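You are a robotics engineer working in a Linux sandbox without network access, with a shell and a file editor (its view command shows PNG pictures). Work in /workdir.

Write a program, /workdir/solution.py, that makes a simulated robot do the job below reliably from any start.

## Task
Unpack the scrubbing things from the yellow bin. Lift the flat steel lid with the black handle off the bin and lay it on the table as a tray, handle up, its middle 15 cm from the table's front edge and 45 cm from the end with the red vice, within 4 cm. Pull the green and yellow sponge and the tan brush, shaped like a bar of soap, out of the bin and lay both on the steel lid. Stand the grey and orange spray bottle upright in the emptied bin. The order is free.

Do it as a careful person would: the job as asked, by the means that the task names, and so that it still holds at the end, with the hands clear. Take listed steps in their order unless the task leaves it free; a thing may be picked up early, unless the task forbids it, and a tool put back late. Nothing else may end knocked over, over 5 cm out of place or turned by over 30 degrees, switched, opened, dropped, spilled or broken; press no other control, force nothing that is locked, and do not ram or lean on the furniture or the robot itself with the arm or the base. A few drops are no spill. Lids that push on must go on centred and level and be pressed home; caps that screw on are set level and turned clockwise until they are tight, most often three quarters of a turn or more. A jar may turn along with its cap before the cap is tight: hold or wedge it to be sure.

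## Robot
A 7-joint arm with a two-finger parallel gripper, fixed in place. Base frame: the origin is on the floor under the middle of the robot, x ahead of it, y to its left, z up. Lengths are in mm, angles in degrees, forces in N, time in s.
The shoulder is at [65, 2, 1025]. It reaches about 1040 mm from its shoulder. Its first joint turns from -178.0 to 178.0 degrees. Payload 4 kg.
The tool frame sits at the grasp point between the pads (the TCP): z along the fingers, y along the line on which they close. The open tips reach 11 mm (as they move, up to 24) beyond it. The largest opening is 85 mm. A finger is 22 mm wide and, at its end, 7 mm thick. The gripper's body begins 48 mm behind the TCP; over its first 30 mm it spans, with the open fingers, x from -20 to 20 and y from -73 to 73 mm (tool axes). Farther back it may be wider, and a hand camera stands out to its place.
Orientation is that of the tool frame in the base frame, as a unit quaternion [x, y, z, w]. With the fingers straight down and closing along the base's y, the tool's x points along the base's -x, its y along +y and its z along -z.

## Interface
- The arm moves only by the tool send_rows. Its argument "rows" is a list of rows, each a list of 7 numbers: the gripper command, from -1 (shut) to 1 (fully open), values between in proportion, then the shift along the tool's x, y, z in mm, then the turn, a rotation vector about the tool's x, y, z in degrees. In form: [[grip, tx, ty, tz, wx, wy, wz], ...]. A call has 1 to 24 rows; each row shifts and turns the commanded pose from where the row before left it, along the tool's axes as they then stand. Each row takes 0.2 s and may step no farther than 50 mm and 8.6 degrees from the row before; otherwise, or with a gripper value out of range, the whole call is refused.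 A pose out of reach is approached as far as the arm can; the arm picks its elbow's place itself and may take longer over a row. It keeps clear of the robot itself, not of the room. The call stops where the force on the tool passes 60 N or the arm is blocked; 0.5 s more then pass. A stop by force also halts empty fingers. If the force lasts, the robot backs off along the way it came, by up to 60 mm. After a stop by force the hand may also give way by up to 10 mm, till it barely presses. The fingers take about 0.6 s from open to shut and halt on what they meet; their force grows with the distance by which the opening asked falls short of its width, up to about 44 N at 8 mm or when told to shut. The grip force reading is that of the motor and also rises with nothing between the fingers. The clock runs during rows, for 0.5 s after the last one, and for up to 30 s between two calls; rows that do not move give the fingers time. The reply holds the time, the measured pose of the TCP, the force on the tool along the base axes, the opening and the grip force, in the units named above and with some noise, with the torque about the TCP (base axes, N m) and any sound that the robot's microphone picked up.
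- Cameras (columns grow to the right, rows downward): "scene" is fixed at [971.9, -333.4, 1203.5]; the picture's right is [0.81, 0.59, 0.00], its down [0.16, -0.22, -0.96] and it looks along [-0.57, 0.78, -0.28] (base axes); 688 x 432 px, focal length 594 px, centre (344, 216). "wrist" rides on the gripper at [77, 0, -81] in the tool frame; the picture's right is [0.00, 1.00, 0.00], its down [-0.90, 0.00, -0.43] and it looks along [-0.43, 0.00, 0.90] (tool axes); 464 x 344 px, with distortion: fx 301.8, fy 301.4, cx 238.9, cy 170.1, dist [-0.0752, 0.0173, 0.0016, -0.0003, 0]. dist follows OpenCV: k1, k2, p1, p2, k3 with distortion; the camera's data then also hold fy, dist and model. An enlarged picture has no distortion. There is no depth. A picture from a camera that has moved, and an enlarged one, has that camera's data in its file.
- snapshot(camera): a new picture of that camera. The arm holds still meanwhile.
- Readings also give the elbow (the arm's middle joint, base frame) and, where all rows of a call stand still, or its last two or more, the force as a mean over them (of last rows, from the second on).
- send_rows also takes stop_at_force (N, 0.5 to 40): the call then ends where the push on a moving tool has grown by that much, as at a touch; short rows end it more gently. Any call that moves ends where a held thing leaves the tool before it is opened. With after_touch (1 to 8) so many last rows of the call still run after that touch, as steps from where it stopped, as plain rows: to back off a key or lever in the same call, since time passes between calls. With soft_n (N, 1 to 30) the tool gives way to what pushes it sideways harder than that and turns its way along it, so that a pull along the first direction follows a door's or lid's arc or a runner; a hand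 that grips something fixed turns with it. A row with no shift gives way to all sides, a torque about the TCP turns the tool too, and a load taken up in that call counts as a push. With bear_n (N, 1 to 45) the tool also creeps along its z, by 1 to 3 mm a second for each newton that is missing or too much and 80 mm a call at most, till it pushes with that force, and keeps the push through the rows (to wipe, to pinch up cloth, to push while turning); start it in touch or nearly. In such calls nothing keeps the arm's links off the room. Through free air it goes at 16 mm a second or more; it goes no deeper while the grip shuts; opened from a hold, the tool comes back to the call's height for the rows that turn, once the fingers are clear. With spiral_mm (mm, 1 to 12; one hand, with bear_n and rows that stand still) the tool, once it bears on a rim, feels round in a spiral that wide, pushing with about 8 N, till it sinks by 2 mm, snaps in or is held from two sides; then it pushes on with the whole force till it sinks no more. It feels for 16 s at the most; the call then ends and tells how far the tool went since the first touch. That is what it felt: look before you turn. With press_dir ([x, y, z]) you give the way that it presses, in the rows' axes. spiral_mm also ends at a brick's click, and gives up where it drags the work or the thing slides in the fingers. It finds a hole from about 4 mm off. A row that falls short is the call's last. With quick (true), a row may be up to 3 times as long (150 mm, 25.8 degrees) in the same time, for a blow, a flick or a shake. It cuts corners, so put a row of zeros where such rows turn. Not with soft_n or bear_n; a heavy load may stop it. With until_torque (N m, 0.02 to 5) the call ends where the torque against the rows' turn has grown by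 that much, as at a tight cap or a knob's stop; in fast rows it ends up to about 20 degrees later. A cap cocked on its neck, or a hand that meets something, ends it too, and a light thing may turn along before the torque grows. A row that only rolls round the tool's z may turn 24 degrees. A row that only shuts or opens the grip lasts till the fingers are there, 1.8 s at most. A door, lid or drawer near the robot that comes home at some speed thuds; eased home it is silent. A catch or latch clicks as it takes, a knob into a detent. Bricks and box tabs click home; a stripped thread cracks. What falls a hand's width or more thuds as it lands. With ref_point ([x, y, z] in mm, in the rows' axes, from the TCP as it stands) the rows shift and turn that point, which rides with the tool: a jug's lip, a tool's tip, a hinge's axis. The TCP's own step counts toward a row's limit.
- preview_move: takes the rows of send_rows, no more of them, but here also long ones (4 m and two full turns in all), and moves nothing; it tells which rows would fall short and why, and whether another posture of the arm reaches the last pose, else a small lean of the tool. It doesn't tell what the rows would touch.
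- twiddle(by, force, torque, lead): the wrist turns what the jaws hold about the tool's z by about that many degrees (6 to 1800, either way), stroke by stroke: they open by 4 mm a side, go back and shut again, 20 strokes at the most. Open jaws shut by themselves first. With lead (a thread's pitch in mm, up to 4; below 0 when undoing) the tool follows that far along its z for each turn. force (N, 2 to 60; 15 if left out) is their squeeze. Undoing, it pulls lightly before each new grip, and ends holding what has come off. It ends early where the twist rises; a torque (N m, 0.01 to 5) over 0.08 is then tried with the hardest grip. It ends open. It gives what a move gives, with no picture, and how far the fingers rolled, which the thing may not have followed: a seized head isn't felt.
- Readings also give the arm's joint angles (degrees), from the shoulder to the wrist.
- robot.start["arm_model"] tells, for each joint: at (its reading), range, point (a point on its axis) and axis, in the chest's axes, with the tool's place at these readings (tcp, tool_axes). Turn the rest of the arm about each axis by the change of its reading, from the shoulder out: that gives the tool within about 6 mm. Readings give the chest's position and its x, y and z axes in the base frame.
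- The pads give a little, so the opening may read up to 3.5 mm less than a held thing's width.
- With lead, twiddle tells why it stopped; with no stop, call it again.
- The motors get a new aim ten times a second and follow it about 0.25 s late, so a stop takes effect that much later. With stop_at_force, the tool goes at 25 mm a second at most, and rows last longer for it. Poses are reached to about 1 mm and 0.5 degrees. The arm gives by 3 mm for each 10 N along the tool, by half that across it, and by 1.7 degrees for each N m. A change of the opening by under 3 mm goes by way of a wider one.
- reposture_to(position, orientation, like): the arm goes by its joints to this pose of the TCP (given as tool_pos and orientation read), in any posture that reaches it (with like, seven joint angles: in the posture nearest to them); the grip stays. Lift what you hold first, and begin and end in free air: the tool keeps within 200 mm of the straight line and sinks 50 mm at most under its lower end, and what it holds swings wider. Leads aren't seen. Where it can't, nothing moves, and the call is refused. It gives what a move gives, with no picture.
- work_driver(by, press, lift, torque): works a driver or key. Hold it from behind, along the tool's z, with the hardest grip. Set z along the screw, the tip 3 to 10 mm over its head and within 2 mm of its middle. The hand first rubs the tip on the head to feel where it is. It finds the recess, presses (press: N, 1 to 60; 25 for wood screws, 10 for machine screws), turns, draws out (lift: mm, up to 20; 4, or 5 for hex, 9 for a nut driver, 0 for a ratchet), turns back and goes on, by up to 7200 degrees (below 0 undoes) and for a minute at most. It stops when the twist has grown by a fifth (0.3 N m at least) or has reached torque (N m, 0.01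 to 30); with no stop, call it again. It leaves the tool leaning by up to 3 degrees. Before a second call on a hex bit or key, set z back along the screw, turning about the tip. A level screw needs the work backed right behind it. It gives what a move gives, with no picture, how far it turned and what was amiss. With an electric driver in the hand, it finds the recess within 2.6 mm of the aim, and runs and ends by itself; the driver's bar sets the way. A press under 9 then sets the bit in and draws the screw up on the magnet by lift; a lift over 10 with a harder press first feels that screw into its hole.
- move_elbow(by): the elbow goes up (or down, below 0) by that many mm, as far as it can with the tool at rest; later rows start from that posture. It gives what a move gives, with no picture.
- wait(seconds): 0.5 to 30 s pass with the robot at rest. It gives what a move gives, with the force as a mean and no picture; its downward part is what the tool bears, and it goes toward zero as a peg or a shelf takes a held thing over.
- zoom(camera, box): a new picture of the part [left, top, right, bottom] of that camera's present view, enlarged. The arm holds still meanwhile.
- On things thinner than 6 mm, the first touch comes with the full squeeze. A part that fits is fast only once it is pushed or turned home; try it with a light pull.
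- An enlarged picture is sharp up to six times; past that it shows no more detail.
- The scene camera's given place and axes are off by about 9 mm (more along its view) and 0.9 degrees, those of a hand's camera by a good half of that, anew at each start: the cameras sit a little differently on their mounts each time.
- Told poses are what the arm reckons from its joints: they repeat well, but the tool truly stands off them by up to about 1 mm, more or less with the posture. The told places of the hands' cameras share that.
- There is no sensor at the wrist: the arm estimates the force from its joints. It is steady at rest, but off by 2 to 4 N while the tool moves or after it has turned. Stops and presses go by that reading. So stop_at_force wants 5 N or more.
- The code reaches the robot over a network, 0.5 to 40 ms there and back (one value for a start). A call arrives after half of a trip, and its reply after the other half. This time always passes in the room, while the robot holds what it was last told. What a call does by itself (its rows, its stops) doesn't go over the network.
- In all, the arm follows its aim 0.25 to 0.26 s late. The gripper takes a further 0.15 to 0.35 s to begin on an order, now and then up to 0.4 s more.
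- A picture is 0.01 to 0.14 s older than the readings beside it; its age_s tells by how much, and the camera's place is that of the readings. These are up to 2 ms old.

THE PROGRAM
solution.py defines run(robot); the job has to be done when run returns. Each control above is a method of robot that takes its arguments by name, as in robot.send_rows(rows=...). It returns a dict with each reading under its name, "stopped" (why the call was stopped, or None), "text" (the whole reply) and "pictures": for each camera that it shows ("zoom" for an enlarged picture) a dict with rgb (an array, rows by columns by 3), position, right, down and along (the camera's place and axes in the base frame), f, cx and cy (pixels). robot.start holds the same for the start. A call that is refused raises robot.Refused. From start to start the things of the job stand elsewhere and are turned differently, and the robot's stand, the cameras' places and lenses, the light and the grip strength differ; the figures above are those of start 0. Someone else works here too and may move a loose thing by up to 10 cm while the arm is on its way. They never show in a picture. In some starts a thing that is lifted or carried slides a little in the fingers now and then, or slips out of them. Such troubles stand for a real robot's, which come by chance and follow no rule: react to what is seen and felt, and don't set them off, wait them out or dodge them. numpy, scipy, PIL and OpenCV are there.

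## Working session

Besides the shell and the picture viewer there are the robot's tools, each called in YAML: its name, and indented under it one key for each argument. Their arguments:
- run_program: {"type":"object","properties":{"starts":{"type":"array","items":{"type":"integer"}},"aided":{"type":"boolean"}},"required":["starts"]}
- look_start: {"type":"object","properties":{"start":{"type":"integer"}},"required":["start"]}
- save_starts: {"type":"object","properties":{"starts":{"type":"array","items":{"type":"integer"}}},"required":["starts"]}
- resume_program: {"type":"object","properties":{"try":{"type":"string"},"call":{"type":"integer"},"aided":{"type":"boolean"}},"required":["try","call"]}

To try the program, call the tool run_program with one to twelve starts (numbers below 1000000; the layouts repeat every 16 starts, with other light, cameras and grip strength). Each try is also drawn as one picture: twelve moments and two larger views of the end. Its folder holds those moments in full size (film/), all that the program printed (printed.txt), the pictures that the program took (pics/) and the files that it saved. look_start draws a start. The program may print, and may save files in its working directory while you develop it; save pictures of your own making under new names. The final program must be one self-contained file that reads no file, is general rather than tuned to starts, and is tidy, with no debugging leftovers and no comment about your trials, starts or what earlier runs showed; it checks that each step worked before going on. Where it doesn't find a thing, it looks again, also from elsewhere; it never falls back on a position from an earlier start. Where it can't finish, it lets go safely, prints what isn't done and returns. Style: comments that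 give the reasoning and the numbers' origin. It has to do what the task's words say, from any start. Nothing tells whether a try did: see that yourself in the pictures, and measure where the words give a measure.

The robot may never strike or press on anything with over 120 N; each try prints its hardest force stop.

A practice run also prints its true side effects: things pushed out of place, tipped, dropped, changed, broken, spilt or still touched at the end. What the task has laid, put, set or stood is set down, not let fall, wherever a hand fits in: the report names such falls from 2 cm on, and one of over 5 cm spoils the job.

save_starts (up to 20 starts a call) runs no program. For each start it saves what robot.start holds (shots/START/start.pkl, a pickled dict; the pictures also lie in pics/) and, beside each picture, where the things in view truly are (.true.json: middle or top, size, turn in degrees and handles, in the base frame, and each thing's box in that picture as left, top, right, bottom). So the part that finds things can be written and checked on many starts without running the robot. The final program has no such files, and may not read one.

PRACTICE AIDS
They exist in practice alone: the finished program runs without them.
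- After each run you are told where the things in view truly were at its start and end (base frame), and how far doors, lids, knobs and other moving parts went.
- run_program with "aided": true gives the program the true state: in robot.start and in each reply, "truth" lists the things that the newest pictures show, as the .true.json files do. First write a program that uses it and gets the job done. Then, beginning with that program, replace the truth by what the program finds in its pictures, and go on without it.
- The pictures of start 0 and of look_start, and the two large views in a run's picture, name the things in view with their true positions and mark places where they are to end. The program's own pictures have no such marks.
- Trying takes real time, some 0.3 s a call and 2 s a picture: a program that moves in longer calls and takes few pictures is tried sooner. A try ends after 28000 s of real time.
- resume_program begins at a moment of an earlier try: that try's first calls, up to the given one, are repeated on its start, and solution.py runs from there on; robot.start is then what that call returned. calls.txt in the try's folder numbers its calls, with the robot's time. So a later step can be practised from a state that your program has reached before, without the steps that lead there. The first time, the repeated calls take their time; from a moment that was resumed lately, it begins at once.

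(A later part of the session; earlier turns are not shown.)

```bash
cd /workdir && sed -n 420,760p dev/main.py
```

```text
def table_edge(pictures, origin, normal, offsets, span):
    """The line across which the wood begins, going along the normal from the origin.

    Returns the length over which that is seen, and the offset.  Offsets are 3 mm apart, and span
    lists the places along the line, 20 mm apart.
    """
    grid = to_world(Place(origin, TABLE, normal), np.stack(np.broadcast_arrays(offsets[:, None], span, 0), -1))
    seen = sum(picture.sample(picture.free, grid) for picture in pictures)
    wood = sum(picture.sample(picture.free * picture.colour('wood'), grid) for picture in pictures)
    wood /= np.maximum(seen, 0.01)
    steps = np.zeros(len(offsets))
    for k in range(1, 7):
        both = (seen[2 * k:] > 0.5) & (seen[:-2 * k] > 0.5)
        steps[k:-k] += (np.clip(2 * (wood[2 * k:] - wood[:-2 * k]), -1, 1) * both).sum(1) * 20 / 6
    return steps.max(), offsets[steps.argmax()]


def front_edge(pictures, origin, normals, offsets):
    """The best such line of several headings: the length seen, and a place on it that heads into the table."""
    span = np.arange(-1000, 1001, 20)
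    length, offset, normal = max((*table_edge(pictures, origin, a, offsets, span), a) for a in normals)
    return length, Place(origin + offset * heading(normal), TABLE, normal)


# ---------------------------------------------------------------- moving

class Arm:
    """Straight moves of the tool, and what the arm can reach."""

    def __init__(self, robot):
        self.robot, self.state, self.grip = robot, robot.start, 1.0
        self.shoulder = np.array([60., 0., 1025.])

    @property
    def opening(self):
        return self.state['gripper_width']

    @property
    def pose(self):
        axes = Rotation.from_quat(self.state['orientation']).as_matrix()
        yaw, roll, lean = Rotation.from_matrix(axes * (1, -1, -1)).as_euler('ZXY', degrees=True)
        return Pose(np.array(self.state['tool_pos'], float), yaw, -lean, roll)

    def azimuth(self, point):
        return bearing(point[:2] - self.shoulder[:2])

    def reaches(self, pose):
        """The wrist's centre is 310 behind the TCP, and the links to it are 421 and 314 long.

        The limits keep the elbow bent, the wrist's bend under 112 and its roll off its stops.
        """
        fingers = tool_axes(pose)[:, 2]
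        line = pose.p - 310 * fingers - self.shoulder
        span = np.linalg.norm(line)
        if not (300 < span < 722 and -130 < wrap(pose.yaw - self.azimuth(pose.p)) < 150):
            return False
        slope = np.arcsin(line[2] / span) - np.arccos((span ** 2 + 314 ** 2 - 421 ** 2) / (2 * span * 314))
        forearm = np.r_[heading(bearing(line)) * np.cos(slope), np.sin(slope)]
        return forearm @ fingers > np.cos(np.radians(112))

    def between(self, a, b, shares):
        """Poses on the line from a to b.  The hand turns the way that does not wind up the wrist."""
        at_a, at_b = self.azimuth(a.p), self.azimuth(b.p)
        turn = wrap(at_b - at_a) + wrap(b.yaw - at_b) - wrap(a.yaw - at_a)
        return [Pose(a.p + s * (b.p - a.p), a.yaw + s * turn, a.lean + s * (b.lean - a.lean),
                     a.roll + s * (b.roll - a.roll)) for s in shares]

    def send(self, rows, **options):
        self.state = self.robot.send_rows(rows=np.array(rows, float).tolist(), **options)
        return self.state['stopped']

    def move(self, goal, speed=200, **options):
        """Go straight to the goal at that many mm/s.  Returns why it stopped short, or None."""
        last = self.pose
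        turn = np.linalg.norm(np.subtract(self.between(last, goal, [1])[0][1:], last[1:]))
        # A row takes 0.2 s and may turn by 8.6 degrees.  Longer moves ease in and out.
        count = int(np.ceil(max(distance(goal.p, last.p) / (0.2 * speed), turn / min(8, speed / 22), 0.1)))
        steps = np.array([1.] * count if options or count < 2 else [0.3, 0.7] + [1.] * (count - 1) + [0.7, 0.3])
        rows = []
        for pose in self.between(last, goal, np.cumsum(steps) / steps.sum()):
            back = tool_axes(last).T
            rows.append([self.grip, *back @ (pose.p - last.p),
                         *Rotation.from_matrix(back @ tool_axes(pose)).as_rotvec(degrees=True)])
            last = pose
        for first in range(0, len(rows), 24):
            stopped = self.send(rows[first:first + 24], **options)
            if stopped:
                return stopped
        return None

    def is_at(self, goal, within=6):
        turn = Rotation.from_matrix(tool_axes(self.pose).T @ tool_axes(goal)).magnitude()
        return distance(goal.p, self.pose.p) < within and np.degrees(turn) < within / 2

    def go(self, goal, speed=200):
        """A move on which nothing should be met or lost.  Returns whether the hand got there.

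        An elbow that has drifted sideways runs the wrist into its stops, so it is raised for a second try.
        """
        for again in (False, True):
            if again:
                self.state = self.robot.move_elbow(by=400)
            stopped = self.move(goal, speed)
            if stopped:
                raise Setback(stopped)
            if self.is_at(goal):
                return True
        return False

    def feel(self, goal, force):
        """Creep to the goal.  Returns how far short of it the hand was held up.

        The force reading wanders by up to 4 N, so a touch counts only if a second try gets no farther.
        """
        short = np.inf
        while self.move(goal, 22, stop_at_force=force):
            short, before = distance(goal.p, self.pose.p), short
            if short > before - 3:
                break
        return distance(goal.p, self.pose.p)

    def open_to(self, opening):
        """The fingers start up to 0.75 s late, so wait till they have come to rest."""
        self.grip = np.clip(opening / 42.5 - 1, -1, 1)
        for _ in range(4):
            before = self.opening
            self.send([[self.grip, 0, 0, 0, 0, 0, 0]] * 3)
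            if abs(self.opening - opening) < 1.5 or abs(self.opening - before) < 0.5:
                break


# ---------------------------------------------------------------- the job

class Job:
    def __init__(self, robot):
        self.robot, self.arm = robot, Arm(robot)
        self.cast, self.mount = np.ones(3), np.zeros(6)
        self.at = {}          # where each thing was last seen or left
        self.fixtures = []    # further obstacles
        self.goal = None      # the lid's place on the table
        self.load = np.zeros((0, 3))  # points of the held thing, in tool axes
        self.failed = []      # poses that the hand did not get to
        self.fallen = set()   # things that left the fingers and have not been set down since
        self.undone = ['lid', 'brush', 'sponge', 'bottle']

    # ---- getting about

    def obstacles(self, *but):
        return self.fixtures + [block for name, place in self.at.items() if name not in but
                                for block in columns(name, place)]

    def lifted(self, pose, z):
        """The pose brought up to height z, and drawn in toward the shoulder till it is in reach."""
        inward = -np.r_[heading(self.arm.azimuth(pose.p)), 0]
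        high = raised(pose, max(0, z - pose.p[2]))
        poses = (high._replace(p=high.p + k * inward) for k in range(0, 300, 10))
        return next((q for q in poses if self.arm.reaches(q)), pose)

    def travel(self, goal, speed=200):
        """Go by the lowest route that keeps 30 mm from everything, or no less than its ends do.

        Returns whether the hand got there.
        """
        arm, start = self.arm, self.arm.pose
        skin = np.vstack([hand_points(arm.opening), self.load])
        # The odds and ends on the table are under 70 mm high; the bottle may be anywhere till it is seen.
        blocks = self.obstacles() + [Block(np.zeros(2), 0, 4e3, 4e3, TABLE + (70 if 'bottle' in self.at else 230))]
        needed = np.minimum(30, np.minimum(*(clearances(on_tool(end, skin), blocks) for end in (start, goal))) - 2)
        routes = [[start, goal]] + [[start, self.lifted(start, z), self.lifted(goal, z), goal]
                                    for z in max(start.p[2], goal.p[2]) + np.arange(0, 300, 30)]

        def cost(route):
            way = [q for a, b in zip(route, route[1:]) for q in arm.between(a, b, np.linspace(0, 1, 20))]
            shortfall = (needed - clearances(np.array([on_tool(q, skin) for q in way]), blocks)).max()
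            return max(0, shortfall) + max(q.p[2] for q in route) / 50

        return all(arm.is_at(pose, 3) or arm.go(pose, speed) for pose in min(routes, key=cost)[1:])

    def viewpoint(self, target, away, slant=0, turn=0):
        """A pose from which the camera sees the target from that far, slanting off the vertical.

        The camera sits at (77, 0, -81).  The middle of its view above the fingers is 18 degrees off their line.
        """
        azimuth, skin, blocks = self.arm.azimuth(target), hand_points(85), self.obstacles()
        sight = np.r_[-heading(18)[1], 0, heading(18)[0]]
        options = product(range(0, 50, 5), (0, 30, 60, 90), (1, 0.6, 0), (0, 60))
        for extra, inward, share, farther in sorted(options, key=lambda o: o[0] + o[1] / 8 - 40 * o[2] + o[3] / 4):
            pose = Pose(np.zeros(3), azimuth + turn * share, 18 + slant + extra)
            camera = on_tool(pose, (away + farther) * sight + (77, 0, -81))
            pose = pose._replace(p=target - camera - np.r_[inward * heading(azimuth), 0])
            if self.arm.reaches(pose) and clearances(on_tool(pose, skin), blocks).min() > 25:
                return pose
        return None

    # ---- looking

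    def picture(self):
        picture = Picture(self.robot.snapshot(camera='wrist')['pictures']['wrist'], self.cast, self.mount)
        for solid in finger_solids(self.arm.opening) + [self.load] * bool(len(self.load)):
            picture.hide(on_tool(self.arm.pose, solid))
        return picture

    def look(self, xy, z, *views):
        """Pictures of a point, one for each (distance, slant, turn) that is in reach."""
        pictures = []
        for view in views:
            pose = self.viewpoint(np.r_[xy, z], *view)
            if pose:
                self.travel(pose)
                if self.arm.grip < 1:
                    self.arm.open_to(85)
                pictures.append(self.picture())
        return pictures

    def sweep(self, azimuths):
        """Overviews from 600 mm above the table, each some 70 degrees wide.  The arm cannot fold back past 90."""
        pictures = []
        for azimuth in np.unique(np.clip(azimuths, -88, 88)):
            self.travel(Pose(np.r_[self.arm.shoulder[:2] + 380 * heading(azimuth), TABLE + 490], azimuth, 48))
            pictures.append(self.picture())
        return pictures

    def host(self, name):
        """The bin or the lid, if the thing is believed to be in or on it."""
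        for other in ('bin', 'lid'):
            if name != other and name != 'bin' and other in self.at:
                if inset(np.r_[self.at[name].xy, 0], other, self.at[other]) > 0:
                    return other
        return None

    def spot(self, name, pictures):
        """Take the thing's place from the pictures, if they show it."""
        if name == 'lid':
            score, place = best_first(locate(name, pictures, z, self.at.get(name)) for z in (TABLE + RIM, TABLE))[0]
        else:
            score, place = locate(name, pictures, TABLE + 2 * (name != 'bin'), self.at.get(name))
        if score < THINGS[name].sure:
            return False
        self.at[name] = place
        if name not in ('lid', 'bin'):
            self.at[name] = place._replace(z=TABLE + {'bin': FLOOR, 'lid': 3, None: 0}[self.host(name)])
        return True

    def close_look(self, name, xy):
        if name == 'bottle':  # from above, its head hides the rest
            return self.look(xy, TABLE + 170, (330, 35, 35), (330, 35, -35))
        # From straight above, the bin's low front looks much like its back.
        return self.look(xy, TABLE + 70, *[(420, 32)] * (name == 'bin'), (400,))

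    def find(self, name):
        """Look at the thing from close by; if it has gone, round about and then over the whole table."""
        if name in ('brush', 'sponge') and self.host(name) == 'bin':
            self.find('bin')

        def searches():
            xy = self.at[self.host(name) if name in ('brush', 'sponge') and self.host(name) else name].xy
            yield xy, self.close_look(name, xy)
            for point in [self.at[other].xy for other in (name, 'bin', 'lid') if other in self.at]:
                for view in ((520, 0, 0), (450, 25, 50), (450, 25, -50)):
                    yield None, self.look(point, TABLE + 70, view)
            for azimuth in self.arm.azimuth(xy) + np.array([0, -30, -60, 30, 60]):
                yield None, self.sweep([azimuth])

        for aim, pictures in searches():
            if self.spot(name, pictures):
                if aim is None or distance(aim, self.at[name].xy) > 90:
                    pictures = self.close_look(name, self.at[name].xy)
                    if not self.spot(name, pictures):
                        continue
                if name in ('brush', 'sponge') and self.host(name) == 'bin':
                    self.spot('sponge' if name == 'brush' else 'brush', pictures)
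                return
        raise Setback(f'the {name} is not to be seen')

    def still_there(self, name):
        """From the hand's present place, check that the thing has not been moved."""
        picture, thing, believed = self.picture(), THINGS[name], self.at[name]
        if name in ('brush', 'sponge') and self.host(name) == 'bin':
            picture.hide_outside(self.at['bin'])
        _, in_view, whole = picture.outline_match(thing, believed, 6)
        if in_view < 0.25 * whole:  # too little shows to tell; the guarded move and the grip will
            return
        score, place = settle(thing, believed, [picture], (4, 2, 1))
        x, y, _ = abs(to_local(believed, np.r_[place.xy, 0]))
        if score < 0.15 or x > 14 or y > 7 or abs(place.yaw - believed.yaw) > 9:
            raise Setback(f'the {name} is no longer where it was seen')

    # ---- the survey

    def survey(self):
        """Find the bin with its lid, the table's edges and the bottle, and tune the wrist camera."""
        scene = self.robot.start['pictures']['scene']
        hints = [xy for area, xy in Picture(scene, tint(scene['rgb'])).blobs('yellow', TABLE + 55) if area > 4000]
        self.travel(self.lifted(self.arm.pose, TABLE + 420))
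        self.arm.open_to(85)
        overviews = self.sweep(self.arm.azimuth(hints[0] if hints else self.arm.pose.p) + np.arange(-66, 67, 33))
        self.cast = tint(np.array([picture.raw for picture in overviews]))
        for picture in overviews:
            picture.balance(self.cast)
            hints += [xy for area, xy in picture.blobs('yellow', TABLE + 55) if area > 1500]
        middles = [picture.on_level(picture.lens[:2, 2], TABLE)[0, :2] for picture in overviews]
        views = overviews + self.find_lid(hints[:6] + middles)
        # Left and right of the bin, as the robot sees it, there is mostly bare wood.
        beside = np.array([[(x, side * y, 0) for x in range(-50, 150, 8)] for side in (-1, 1) for y in range(170, 450, 8)])
        beside = to_world(self.at['bin']._replace(yaw=self.arm.azimuth(self.at['bin'].xy)), beside)
        self.cast = tint(np.array([picture.sample(cv2.blur(picture.raw, (5, 5)), beside) for picture in views]))
        for picture in views:
            picture.balance(self.cast)
            picture.remount(self.mount)
        self.measure_table(views)
        _, bottle = best_first(locate('bottle', [picture], TABLE) for picture in overviews)[0]
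        self.at['bottle'] = bottle or self.at['bin']
        self.find('bottle')

    def find_lid(self, hints):
        """Find the lid on the bin, and calibrate the wrist camera on it.  Returns the pictures used for that."""
        for xy in hints:
            if self.spot('lid', self.look(xy, TABLE + RIM, (450,))):
                lid = self.at['lid']
                # Opposite turns give the sideways error, two distances part shift from tilt, a slant gives depth.
                views = self.look(lid.xy, lid.z, (340, 0, 100), (280,), (380, 28), (340, 0, -100))
                support, place, mount = fit_plate(views, lid, calibrate=True)
                if support > THINGS['lid'].sure:
                    self.mount, self.at['lid'] = mount, place
                    self.at['bin'] = place._replace(z=TABLE)
                    return views
        raise Setback('the lid is not to be seen')

    def measure_table(self, pictures):
        """Find the front edge, the vice and the end beside it, and from them the lid's goal."""
        middle = self.at['bin'].xy
        azimuth = self.arm.azimuth(middle)
        for again in range(3):
            # The front edge runs between the robot and the bin.
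            length, front = front_edge(pictures, middle, azimuth + np.arange(-75, 76, 2), np.arange(-450., -40, 3))
            reds = [blob for picture in pictures for blob in picture.blobs('red', TABLE + 55) if blob[0] > 4000]
            if length > 300 and reds:
                vice = best_first(reds)[0][1]
                self.fixtures = [Block(vice, front.yaw, 300, 240, TABLE + 150)]
```

```bash
cd /workdir && sed -n 760,1060p dev/main.py
```

```text
                self.fixtures = [Block(vice, front.yaw, 300, 240, TABLE + 150)]
                along = to_local(front, np.r_[vice, 0])[1]
                side = np.sign(along)
                for back, view in ((FROM_END - 50, (450,)), (0, (620 - 60 * again, 28))):
                    pictures += self.look(to_world(front, (200, along - side * back, 0))[:2], TABLE, view)
                # From before the table its front face shows too, and makes the edge seem 15 mm nearer.
                above = [picture for picture in pictures if to_local(front, picture.p)[0] > 20]
                length, front = front_edge(above or pictures, front.xy, front.yaw + np.arange(-3, 3.1, 0.25),
                                           np.arange(-45., 55, 3))
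                # The end is square to the front edge, and within 250 mm of the vice.
                depth, offset = table_edge(pictures, to_world(front, (300, along, 0))[:2], front.yaw - 90 * side,
                                           np.arange(-250., 250, 3), np.arange(-280, 281, 20))
                if length > 200 and depth > 120:
                    goal = to_world(front, (FROM_FRONT, along - side * (offset + FROM_END), 0))[:2]
                    self.goal = Place(goal, TABLE, front.yaw + 90)
                    return
            pictures += self.sweep(azimuth + np.array([-85, -45, 45, 85]) + 12 * again)
        raise Setback('the edges of the table are not to be seen')

    # ---- planning

    def roomiest(self, options, opening, blocks, rise):
        """Of (cost, pose, ...) options, those in reach, as (cost, clearance, pose, ...) with the best first.

        Coming within 10 mm of a block adds to the cost, and so does being like a pose that has failed.
        """
        skin, top, out = hand_points(opening), max(block.top for block in blocks) + 10, []
        for cost, pose, *rest in options:
            if self.arm.reaches(pose) and self.arm.reaches(raised(pose, rise)):
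                points = on_tool(pose, skin)
                near = [block for block in blocks if distance(block.xy, pose.p[:2]) < 200 + block.length]
                room = clearances(points[points[:, 2] < max(top, points[:, 2].min() + 1)], near)
                cost += sum(30 for failed in self.failed if distance(failed.p, pose.p) < 12
                            and abs(wrap(np.subtract(failed[1:], pose[1:]))).max() < 8)
                out.append((cost + (np.maximum(0, 10 - room) ** 2).sum() / 4, room.min(), pose, *rest))
        return sorted(out, key=lambda option: option[0])

    def rise(self, name, place):
        """How far above its grasp the hand comes and goes: the thing's foot then clears what is round it."""
        by_bin = inset(np.r_[place.xy, 0], 'bin', self.at['bin']) > -30 and place.z < TABLE + RIM
        return RIM + (50 if name == 'bottle' else 25) if by_bin else 60 if name == 'bottle' or place.z > TABLE + 50 else 100

    def grasps(self, name, place):
        """The ways to take the thing from above, across its width."""
        width = THINGS[name].size[1]
        if name == 'lid':  # the pads' middle on the handle's bar, the tips 4 mm off the plate
            options = [(abs(lean) / 5, Pose(to_world(place, (0, 0, 31)), place.yaw + flip, lean))
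                       for flip, lean in product((0, 180), range(-20, 21, 5))]
        elif name == 'bottle':  # the head's flat sides over the neck, clear of the trigger, the tips just above the collar
            options = [(abs(lean) / 5 + abs(twist), Pose(to_world(place, (0, 0, 209)), place.yaw + flip + twist, lean))
                       for flip, lean, twist in product((0, 180), range(-45, 46, 5), range(-30, 31, 10))]
        else:  # the hand barely fits the bin, so it may lean, roll and grip off the middle or less deep
            options = []
            for flip, lean, roll, x, gap in product((0, 180), (-20, -10, -5, 0, 5, 10, 15, 20), range(-12, 13, 4),
                                                    (-20, -10, -5, 0, 5, 10, 20), (6, 13)):
                pose = tips_at(to_world(place, (x, 0, gap)), width, place.yaw + flip, lean, roll)
                options.append((abs(lean) / 5 + abs(roll) / 2 + x * x / 20 + gap, pose))
        return self.roomiest(options, GRIPS[name].open, self.obstacles(name), self.rise(name, place))

    def berths(self, name, yaw):
        """The places where the thing may end, as (cost, place)."""
        if name == 'lid':  # lengthwise along the edge if it fits; up to 20 mm of the 40 allowed may go to clear the bin
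            return [(abs(x) / 2 + 10 * (turn % 180 > 0), Place(to_world(self.goal, (x, 0, 0))[:2], TABLE, self.goal.yaw + turn))
                    for turn, x in product(range(0, 360, 90), range(-20, 21, 5))]
        if name == 'bottle':
            box = self.at['bin']
            return [(abs(wrap(box.yaw + turn - yaw)) / 40 + 3 * (turn % 90 > 0), Place(box.xy, TABLE + FLOOR, box.yaw + turn))
                    for turn in range(0, 360, 30)]
        lid, out = self.at['lid'], []
        for turn, x, y in product(range(0, 360, 90), range(-90, 91, 15), (-52, -40, -25, 0, 25, 40, 52)):
            place = Place(to_world(lid, (x, y, 0))[:2], lid.z + 3, lid.yaw + turn)
            margin = inset(footprint(name, place), 'lid', lid)
            # The brush goes beside the handle, which leaves both ends for the sponge; both keep off the table's edge.
            if margin > 5:
                out.append((max(0, 14 - margin) ** 2 / 4 + abs(wrap(place.yaw - yaw)) / 90 + abs(x) / 5 * (name == 'brush')
                            + to_local(self.goal, np.r_[place.xy, 0])[1] / 25, place))
        return out

    def set_downs(self, name, place, grasp):
        """The poses from which a thing, taken at that place with that grasp, can be let go where it belongs."""
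        hold = to_local(place, grasp.p)
        options = []
        for cost, berth in self.berths(name, place.yaw):
            blocks = [block for block in self.obstacles(name) if block.top > berth.z + 1]
            room = clearances(footprint(name, berth), blocks).min()
            if room > 4:  # the thing aligns with the pads, so a roll is taken out again
                options.append((cost + max(0, 18 - room) ** 2 / 4,
                                Pose(to_world(berth, hold), grasp.yaw + berth.yaw - place.yaw, grasp.lean), berth))
        if not options:
            return []
        blocks = [block for block in self.obstacles(name) if block.top > TABLE + FLOOR + 1]
        ranked = self.roomiest(options, GRIPS[name].open, blocks, self.rise(name, options[0][2]))
        return [(pose, berth) for _, room, pose, berth in ranked if room > 1]

    # ---- handling

    def approach(self, above, pose, speed=200):
        if not self.travel(above, speed):
            self.failed.append(pose)
            raise Setback('the arm does not reach there')

    def drag_clear(self, name):
        """Slide the brush or the sponge, with the shut fingertips on its back, to where the hand fits round it."""
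        arm, place, blocks = self.arm, self.at[name], self.obstacles(name)
        others = [block for block in self.obstacles(name, 'bin') if block.top > place.z + 1]
        ends = []
        for turn, length in product(range(0, 360, 45), (15, 30, 45)):
            end = place._replace(xy=place.xy + length * heading(self.at['bin'].yaw + turn))
            outline = footprint(name, end)
            # The bin's floor is 8 mm smaller all round than its rim.
            inside = self.host(name) == 'bin' and inset(outline, 'bin', self.at['bin']) > 10
            if clearances(outline, others if inside else blocks).min() > 0 and (inside or self.host(name) != 'bin'):
                ends += [(cost + length / 5, end) for cost, *_ in self.grasps(name, end)[:1]]
        if not ends:
            raise Setback(f'there is no room to slide the {name}')
        shift = np.r_[min(ends, key=lambda end: end[0])[1].xy - place.xy, 0]
        top = to_world(place, (0, 0, THINGS[name].size[2]))
        options = [((abs(lean) + abs(roll)) / 5, tips_at(top, 0, self.at['bin'].yaw + turn, lean, roll))
                   for turn, lean, roll in product(range(0, 360, 90), (-10, 0, 10), range(-20, 21, 5))]
        # A block moved back by the shift stands to the start of the stroke as the block does to its end.
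        ranked = self.roomiest(options, 0, blocks + [b._replace(xy=b.xy - shift[:2]) for b in blocks], 150)
        if not ranked or ranked[0][1] < 0:
            raise Setback(f'the hand cannot get at the {name}')
        touch = ranked[0][2]
        self.approach(raised(touch, 130), touch)
        arm.open_to(0)
        if arm.feel(raised(touch, 10), 8) > 4:
            self.failed.append(touch)
            raise Setback(f'the hand met something above the {name}')
        # 5 mm into the sponge is about 3 N, too little to take the bin along; the hard brush stops the hand.
        depth = 1 if arm.move(raised(touch, -5), 15, stop_at_force=5) else 0
        touch = touch._replace(p=np.r_[touch.p[:2], arm.pose.p[2] - depth])
        arm.go(touch, 15)
        arm.go(touch._replace(p=touch.p + shift), 25)
        self.at[name] = place._replace(xy=place.xy + shift[:2])

    def holds(self, name):
        return GRIPS[name].least < self.arm.opening < GRIPS[name].most and self.arm.state['finger_force'] > 1.5

    def take(self, name, grasp):
        """Come down round the thing, looking twice on the way, and grip it."""
        arm = self.arm
        self.approach(raised(grasp, self.rise(name, self.at[name])), grasp)
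        arm.open_to(GRIPS[name].open)
        for height in (38, 0):  # at 38 mm the tips are just above the thing
            self.still_there(name)
            if arm.feel(raised(grasp, height), 8) > 5:
                self.failed.append(grasp)
                raise Setback(f'the hand met something above the {name}')
        arm.open_to(GRIPS[name].shut)
        if not self.holds(name):
            raise Setback(f'the fingers did not close on the {name}')

    def set_down(self, name, pose, berth):
        """Lower the thing till it bears, which is early if it has slid in the fingers.  Returns whether it is down."""
        short = self.arm.feel(raised(pose, -8), 6) - 8
        if not self.holds(name):
            raise Setback(f'the {name} left the fingers')
        if short > (45 if name == 'bottle' else 25):
            self.failed.append(pose)
            return False
        self.at[name] = berth
        return True

    def target_moved(self, name):
        """Look past the held thing at the bin or the lid.  Half hidden, the bin may seem 25 mm off."""
        believed = self.at[name]
        if self.spot(name, [self.picture()]) and distance(self.at[name].xy, believed.xy) > (30 if name == 'bin' else 12):
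            return True
        self.at[name] = believed
        return False

    def deliver(self, name, place, grasp):
        """Try up to three berths.  Returns whether the thing is down on one."""
        for _ in range(3):
            for pose, berth in self.set_downs(name, place, grasp)[:1]:
                above = raised(pose, self.rise(name, berth))
                if not self.travel(above, 130):
                    self.failed.append(pose)
                elif name == 'lid' or not self.target_moved('bin' if name == 'bottle' else 'lid'):
                    if self.set_down(name, pose, berth):
                        return True
                    self.arm.go(above, 70)
        return False

    def carry(self, name, place, grasp):
        """Lift the held thing and set it down where it belongs, or else back where it was."""
        arm, rise = self.arm, self.rise(name, place)
        # Under the bin's ledge, draw the thing 8 mm clear of it on the way up.
        ledge = to_local(self.at['bin'], footprint(name, place))[:, 0].min() + 93
        out = grasp._replace(p=grasp.p + np.r_[max(0, -ledge) * heading(self.at['bin'].yaw), 0] * (place.z == TABLE + FLOOR))
        why = f'there was no room to set the {name} down'
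        try:
            for height in (40, rise):
                arm.go(raised(out, height), 70)
            if self.holds(name) and self.deliver(name, place, grasp):
                return
        except Setback as setback:
            why = str(setback)
        if not self.holds(name):
            self.fallen.add(name)
            raise Setback(f'the {name} left the fingers')
        try:
            self.travel(raised(out, rise), 130)
        finally:
            self.set_down(name, arm.pose._replace(p=np.r_[arm.pose.p[:2], grasp.p[2]]), place)
        raise Setback(why)

    def transfer(self, name):
        """Take a thing to where it belongs.  Whatever happens, the hand ends empty and clear."""
        arm, place = self.arm, self.at[name]
        riders = {other: self.at[other] for other in ('brush', 'sponge')
                  if name == 'lid' and other in self.at and self.host(other) == 'lid'}
        grasps = self.grasps(name, place)
        for other in riders:
            del self.at[other]
        grasp = next((pose for _, room, pose in grasps[:150] if room > 1 and self.set_downs(name, place, pose)), None)
        try:
            if grasp:
                self.take(name, grasp)
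                # Clear the way for it as it would hang after a slide of 20 mm.
                solid = to_world(place, np.vstack([points for _, points in THINGS[name].parts]))
                self.load = (np.vstack([footprint(name, place) - 20 * UP, solid]) - grasp.p) @ tool_axes(grasp)
                del self.at[name]
                self.carry(name, place, grasp)
            elif name in ('brush', 'sponge'):
                self.drag_clear(name)
            else:
                raise Setback(f'there is no way to take the {name} to its place')
        finally:
            self.load = np.zeros((0, 3))
            self.at.setdefault(name, place._replace(xy=arm.pose.p[:2]))
            for other, rider in riders.items():
                self.at[other] = rider._replace(xy=self.at['lid'].xy)
            if grasp:
                arm.open_to(GRIPS[name].open)
            # Straight up, till the tips are 30 mm above the bottle, or above the bin's rim.
            top = TABLE + (230 if name == 'bottle' else RIM + 30 * (name == 'lid')) + 50
            arm.move(raised(arm.pose, max(0, top - arm.pose.p[2])), 100)

    # ---- the rounds

    def in_place(self, name):
        """Look whether the thing is where the task wants it."""
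        if name == 'bottle':
            self.find('bin')
        self.find(name)
        place = self.at[name]
        if name == 'lid':
            return place.z == TABLE and distance(place.xy, self.goal.xy) < 28
        if name == 'bottle':
            return self.host(name) == 'bin'
        return self.host(name) == 'lid' and inset(footprint(name, place), 'lid', self.at['lid']) > -3

    def work(self):
        self.survey()
        for name in ('brush', 'sponge'):
            self.at[name] = self.at['bin']._replace(z=TABLE + FLOOR)
        tries = Counter()
        while True:
            self.undone = ['lid', 'brush', 'sponge', 'bottle']
            # What has fallen into its place is set down properly all the same, in one more try.
            while self.undone and self.in_place(self.undone[0]) and self.undone[0] not in self.fallen:
                self.undone.pop(0)
            if not self.undone:
                return
            name = self.undone[0]
            tries[name] += 1
            self.fallen.discard(name)
            if tries[name] > 7:
                raise Setback(f'the {name} would not go to its place')
            try:
                self.transfer(name)
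            except Setback as why:
                print(f'Looking again: {why}.')


def run(robot):
    job = Job(robot)
    try:
        job.work()
        print('Done: the lid is on the table with the brush and the sponge on it, and the bottle stands in the bin.')
    except (Setback, robot.Refused) as why:
        print(f'Stopped: {why}. Not done or not checked: {", ".join(job.undone)}.')
```

```bash
cd /workdir && cat dev/tail.py dev/build.sh dev/sh.py dev/sum.py tmp/ed.py; ls runs | tail -30; ls tmp dev
```

```text
# ======================= development logging (not part of the final program)
import pickle, sys, time, traceback
_run = run
TN = {'lid': 'bath lid', 'brush': 'parts brush', 'bottle': 'degreaser spray', 'bin': 'parts bin', 'sponge': 'sponge'}
class Spy:
    def __init__(s, robot):
        s.r = robot; s.start = robot.start; s.Refused = robot.Refused; s.truth = {}; s.log = []; s.n = 0; s.last = robot.start; s.note(robot.start)
    def note(s, r):
        for t in r.get('truth') or []:
            old = s.truth.get(t['name']); s.truth[t['name']] = t
            if old and t['name'] in TN.values() and (np.abs(np.subtract(old['centre'], t['centre'])).max() > 1 or old.get('tilt') != t.get('tilt')):
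                print('      truth', t['name'], old['centre'], '->', t['centre'], t.get('yaw'), t.get('tilt'), 'rel', np.round(np.subtract(t['centre'], s.last['tool_pos'])))
    def who(s): return '/'.join(f.name for f in traceback.extract_stack()[:-2] if f.name not in ('_run_module_as_main', '_run_code', 'survey', 'in_place', 'close_look', 'transfer', 'run', '<module>', 'work', 'send', 'move', 'go', 'inner', 'picture', 'searches'))[-60:]
    def send_rows(s, **k):
        r = s.last = s.r.send_rows(**k); s.n += 1
        print('  #%d t=%.1f' % (s.n, r['time_s']), s.who(), r['tool_pos'], 'F', r['contact_force'], 'w', r['gripper_width'], r['finger_force'], np.round(r['joint angles']).astype(int), r['stopped'] or '', r.get('sound') or r.get('sounds') or '')
        s.note(r); return r
    def move_elbow(s, **k):
        r = s.last = s.r.move_elbow(**k); s.n += 1
        print('  #%d ELBOW' % s.n, r['tool_pos'], np.round(r['joint angles']).astype(int), r['stopped'] or ''); s.note(r); return r
    def snapshot(s, **k):
        r = s.r.snapshot(**k); s.n += 1; s.note(r)
        print('  #%d pic %d' % (s.n, len(s.log)), s.who())
        s.log.append(dict(name=str(len(s.log)), who=s.who(), pic=r['pictures'][k['camera']], last={a: v for a, v in s.last.items() if a not in ('pictures', 'truth')}, truth=dict(s.truth)))
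        return r
def _trace(name, show):
    f = globals()[name]
    def inner(*a, **k):
        r = f(*a, **k); show(a, k, r); return r
    globals()[name] = inner
def run(robot):
    real = sys.stdout; sys.stdout = open('out.txt', 'w', buffering=1); np.set_printoptions(precision=1, suppress=True, linewidth=200)
    spy = Spy(robot); jobs = []
    def loc(a, k, r):
        t = spy.truth.get(TN[a[0]])
        print('    locate', a[0], a[2], '%.2f' % r[0], r[1] and (r[1].xy, round(float(r[1].yaw), 1)), 'true', t and (t['centre'], t.get('yaw')))
    _trace('locate', loc)
    _trace('settle', lambda a, k, r: a[3:] == ((4, 2, 1),) and print('    still %.2f' % r[0], to_local(a[1], np.r_[r[1].xy, a[1].z]), round(float(r[1].yaw - a[1].yaw), 1)))
    _trace('fit_plate', lambda a, k, r: k and print('    calibrate %.2f' % r[0], r[1], np.array2string(r[2], precision=2)))
    _move = Arm.move
    def move(self, goal, *a, **k):
        r = _move(self, goal, *a, **k); q = self.pose
        if not r and (distance(goal.p, q.p) > 5 or abs(wrap(np.subtract(goal[1:], q[1:]))).max() > 2.5): print('  SHORT', goal.p, np.array(goal[1:]), q.p, np.array(q[1:]), np.round(self.state['joint angles']), self.state['text'].split('elbow')[-1][22:260].replace('\n', ' '))
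        return r
    Arm.move = move
    _te = table_edge
    _trace('table_edge', lambda a, k, r: len(a[4]) < 40 and print('    end edge', r))
    _trace('front_edge', lambda a, k, r: print('    front edge', r))
    init = Job.__init__
    def inner(self, r): init(self, r); jobs.append(self)
    Job.__init__ = inner
    try: _run(spy)
    except Exception: traceback.print_exc(file=sys.stdout)
    finally:
        j = jobs[0]; T = spy.truth
        g = np.array(T['vice jaw']['centre'][:2]) + (361, -148) if 'vice jaw' in T else np.array(T['table front strip']['top'][:2]) + (-290, 318) if 'table front strip' in T else None
        print('GOAL', j.goal and j.goal.xy, 'true', g)
        pickle.dump(dict(log=spy.log, cast=j.cast, mount=j.mount, scene=robot.start['pictures']['scene']), open('log.pkl', 'wb'))
        sys.stdout = real
        print(''.join(l[:110].rstrip() + '\n' for l in open('out.txt') if not l.startswith('  '))[-600:])
#!/bin/bash
cd /workdir; if [ "$1" = clean ]; then cp dev/main.py solution.py; else cat dev/main.py dev/tail.py > solution.py; fi
python3 -c "import ast;ast.parse(open('/workdir/solution.py').read())" && wc -l solution.py
import pickle,sys
sys.path.insert(0,'/workdir/dev')
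from mont import *
L=pickle.load(open(sys.argv[1]+'/log.pkl','rb'))['log']
idx=[int(a) for a in sys.argv[3:]] or range(len(L))
c=int(sys.argv[2])
mont([lab(L[i]['pic']['rgb'],'%d %s'%(i,L[i]['who'][-28:])) for i in idx],c,scale=min(1,1800/(464*c)))
import sys,re,glob,collections
for r in sorted(sum((glob.glob('runs/'+a+'*') for a in sys.argv[1:]),[])):
    try: T=open(r+'/out.txt').read().split('\n')
    except Exception: continue
    sc=collections.defaultdict(list)
    for l in T:
        m=re.match(r'    locate (\w+) \d+ ([\d.]+)',l)
        if m and m[1]=='bottle': sc['bottle'].append(m[2][1:])
        m=re.match(r'    (still|calibrate) (-?[\d.]+)',l)
        if m: sc[m[1]].append(m[2].replace('0.','.'))
        m=re.match(r'    (front edge|end edge) \(np.float64\((\d+)',l)
        if m: sc['edges'].append(m[2])
    print(r[5:],' | '.join(k+' '+' '.join(v) for k,v in sc.items()))
s=open('/workdir/dev/main.py').read()
def rep(a,b,n=1):
    global s
    assert s.count(a)==n,(a,s.count(a)); s=s.replace(a,b)
def cut(a,b,new):
    global s
    i=s.index(a); j=s.index(b,i); s=s[:i]+new+s[j:]
def save(): open('/workdir/dev/main.py','w').write(s)
008_start1
008_start2
008_start3
008_start4
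008_start5
008_start6
009_start1
010_start1
011_start0
011_start8
012_start0
012_start1
012_start4
012_start8
013_start1
013_start10
013_start2
013_start3
013_start5
013_start6
013_start7
013_start9
014_start11
014_start12
014_start13
014_start14
014_start15
014_start18
014_start2
014_start26
dev:
a1.py
base.py
build.sh
e1.py
e2.py
e3.py
main.py
main_013.py
mont.py
p1.py
sh.py
sum.py
t1.py
tail.py
v1.py

tmp:
a.png
b.png
c.py
col.py
col2.py
ed.py
ed1.py
ed2.py
g.py
g0.png
g1.png
g2.png
g3.png
h.py
m16.py
r2.py
rect.py
t.py
t2.py
t3.py
t4.py
w.py
```

View /workdir/start0/pics/000_scene.png

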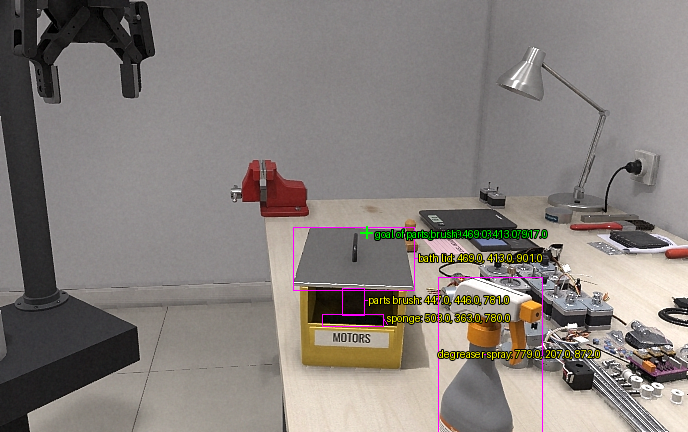

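```bash
cd /workdir && ls runs/014_start2 runs/014_start11; grep -n -v '^  #.*travel' runs/014_start2/out.txt | cut -c1-230 | sed -n 1,200p | grep -n -i -E 'truth|Looking|Stopped|carry|take' | head -80
```

```text
runs/014_start11:
calls.txt
film
film.png
log.pkl
out.txt
pics
printed.txt
solution.py

runs/014_start2:
calls.txt
film
film.png
log.pkl
out.txt
pics
printed.txt
solution.py
37:56:  #38 t=74.5 take/open_to [457.8, 361.8, 975.2] F [-0.6, 0.3, -1.3] w 45.2 0.1 [ 78  59  92  74 -60 100  40]  
38:57:  #39 pic 15 take/still_there
40:59:  #40 t=76.1 take/feel [458.4, 361.9, 954.2] F [0.5, 0.5, -0.1] w 45.2 0.1 [ 78  60  90  76 -61  97  42]  
41:60:  #41 pic 16 take/still_there
43:62:  #42 t=78.5 take/feel [457.8, 362.1, 916.5] F [-1.1, -0.1, 1.2] w 45.2 0.1 [ 79  63  89  80 -63  94  43]  
44:63:  #43 t=80.1 take/open_to [458.1, 361.7, 916.6] F [-1.0, 0.0, 1.0] w 7.6 37.6 [ 79  63  89  80 -63  94  43]  
45:64:  #44 t=81.2 take/open_to [458.2, 361.7, 916.6] F [-1.1, 0.1, 1.1] w 7.6 38.0 [ 79  63  89  80 -63  94  43]  
46:65:  #45 t=83.0 carry [457.8, 361.9, 955.9] F [-0.6, -0.1, -1.8] w 7.6 37.6 [ 78  60  91  76 -61  98  41]  
47:66:      truth bath lid [458.0, 362.0, 901.0] -> [458.0, 362.0, 940.0] -138.0 1 rel [  0.   0. -16.]
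48:67:  #46 t=84.5 carry [457.9, 362.2, 976.3] F [-0.5, -0.2, -2.2] w 7.6 38.3 [ 78  59  92  74 -60 100  40]  
49:68:      truth bath lid [458.0, 362.0, 940.0] -> [458.0, 362.0, 960.0] -138.0 1 rel [  0.  -0. -16.]
50:70:      truth bath lid [458.0, 362.0, 960.0] -> [190.0, 660.0, 956.0] -45.0 1 rel [ -1.   0. -22.]
51:72:      truth bath lid [190.0, 660.0, 956.0] -> [188.0, 660.0, 869.0] -45.0 0 rel [  0.   0. -22.]
52:73:  #49 t=96.5 carry/deliver/set_down/feel [188.0, 660.3, 797.4] F [1.4, 1.4, -1.5] w 7.6 38.1 [ 99  75  72  47 -67  88  80] stopped in row 24: the force on the tool changed by as much as was asked; the commanded pose now lies on
53:74:      truth bath lid [188.0, 660.0, 869.0] -> [188.0, 660.0, 776.0] -45.0 0 rel [  0.  -0. -21.]
54:75:  #50 t=97.6 carry/deliver/set_down/feel [188.6, 660.1, 797.4] F [0.0, 0.3, -1.9] w 7.6 37.7 [ 99  75  72  47 -67  88  80] stopped in row 3: the force on the tool changed by as much as was asked; the commanded pose now lies on 
67:93:  #63 t=124.9 take/open_to [482.5, 382.9, 943.9] F [-2.0, 0.5, 0.6] w 51.7 0.0 [ 67  34  41  88 -30  53  24]  
68:94:  #64 pic 21 take/still_there
70:96:  #65 t=130.4 take/feel [482.5, 382.6, 842.2] F [0.6, 0.5, 0.0] w 51.7 0.0 [ 64  42  36  96 -40  40  32]  
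71:97:  #66 t=131.5 take/feel [481.8, 382.8, 834.4] F [-0.6, -0.3, 0.7] w 51.7 0.1 [ 64  42  35  96 -40  38  33]  
72:98:  #67 pic 22 take/still_there
74:100:  #68 t=134.2 take/feel [483.4, 382.5, 793.6] F [0.0, 0.2, 0.5] w 51.7 0.1 [ 61  46  31  98 -43  32  36]  
75:101:  #69 t=136.2 take/open_to [483.4, 382.4, 793.8] F [0.2, 0.3, 0.4] w 36.1 37.5 [ 61  46  31  98 -43  32  36]  
76:102:  #70 t=137.4 take/open_to [483.4, 382.4, 793.8] F [0.3, 0.3, 0.4] w 36.1 37.6 [ 61  46  31  98 -43  32  36]  
77:103:  #71 t=139.1 carry [475.7, 376.2, 834.4] F [0.8, -0.7, -1.4] w 36.1 37.3 [ 63  41  34  98 -39  36  33]  
78:104:      truth parts brush [489.0, 388.0, 781.0] -> [482.0, 382.0, 822.0] -138.0 0 rel [  6.   6. -12.]
79:105:  #72 t=141.9 carry [476.3, 376.3, 944.1] F [0.1, 0.0, -2.4] w 36.1 37.8 [ 69  33  43  90 -31  52  25]  
80:106:      truth parts brush [482.0, 382.0, 822.0] -> [482.0, 382.0, 931.0] -139.0 0 rel [  6.   6. -13.]
81:108:      truth parts brush [482.0, 382.0, 931.0] -> [482.0, 382.0, 961.0] -139.0 0 rel [  6.   6. -13.]
82:110:      truth bath lid [188.0, 660.0, 776.0] -> [187.0, 662.0, 776.0] -45.0 0 rel [-107.   56. -200.]
83:111:      truth parts brush [482.0, 382.0, 961.0] -> [438.0, 559.0, 778.0] -65.0 90 rel [ 144.  -47. -198.]
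86:114:Looking again: the brush left the fingers.
139:191:Stopped: the brush is not to be seen. Not done or not checked: brush, sponge, bottle.
```

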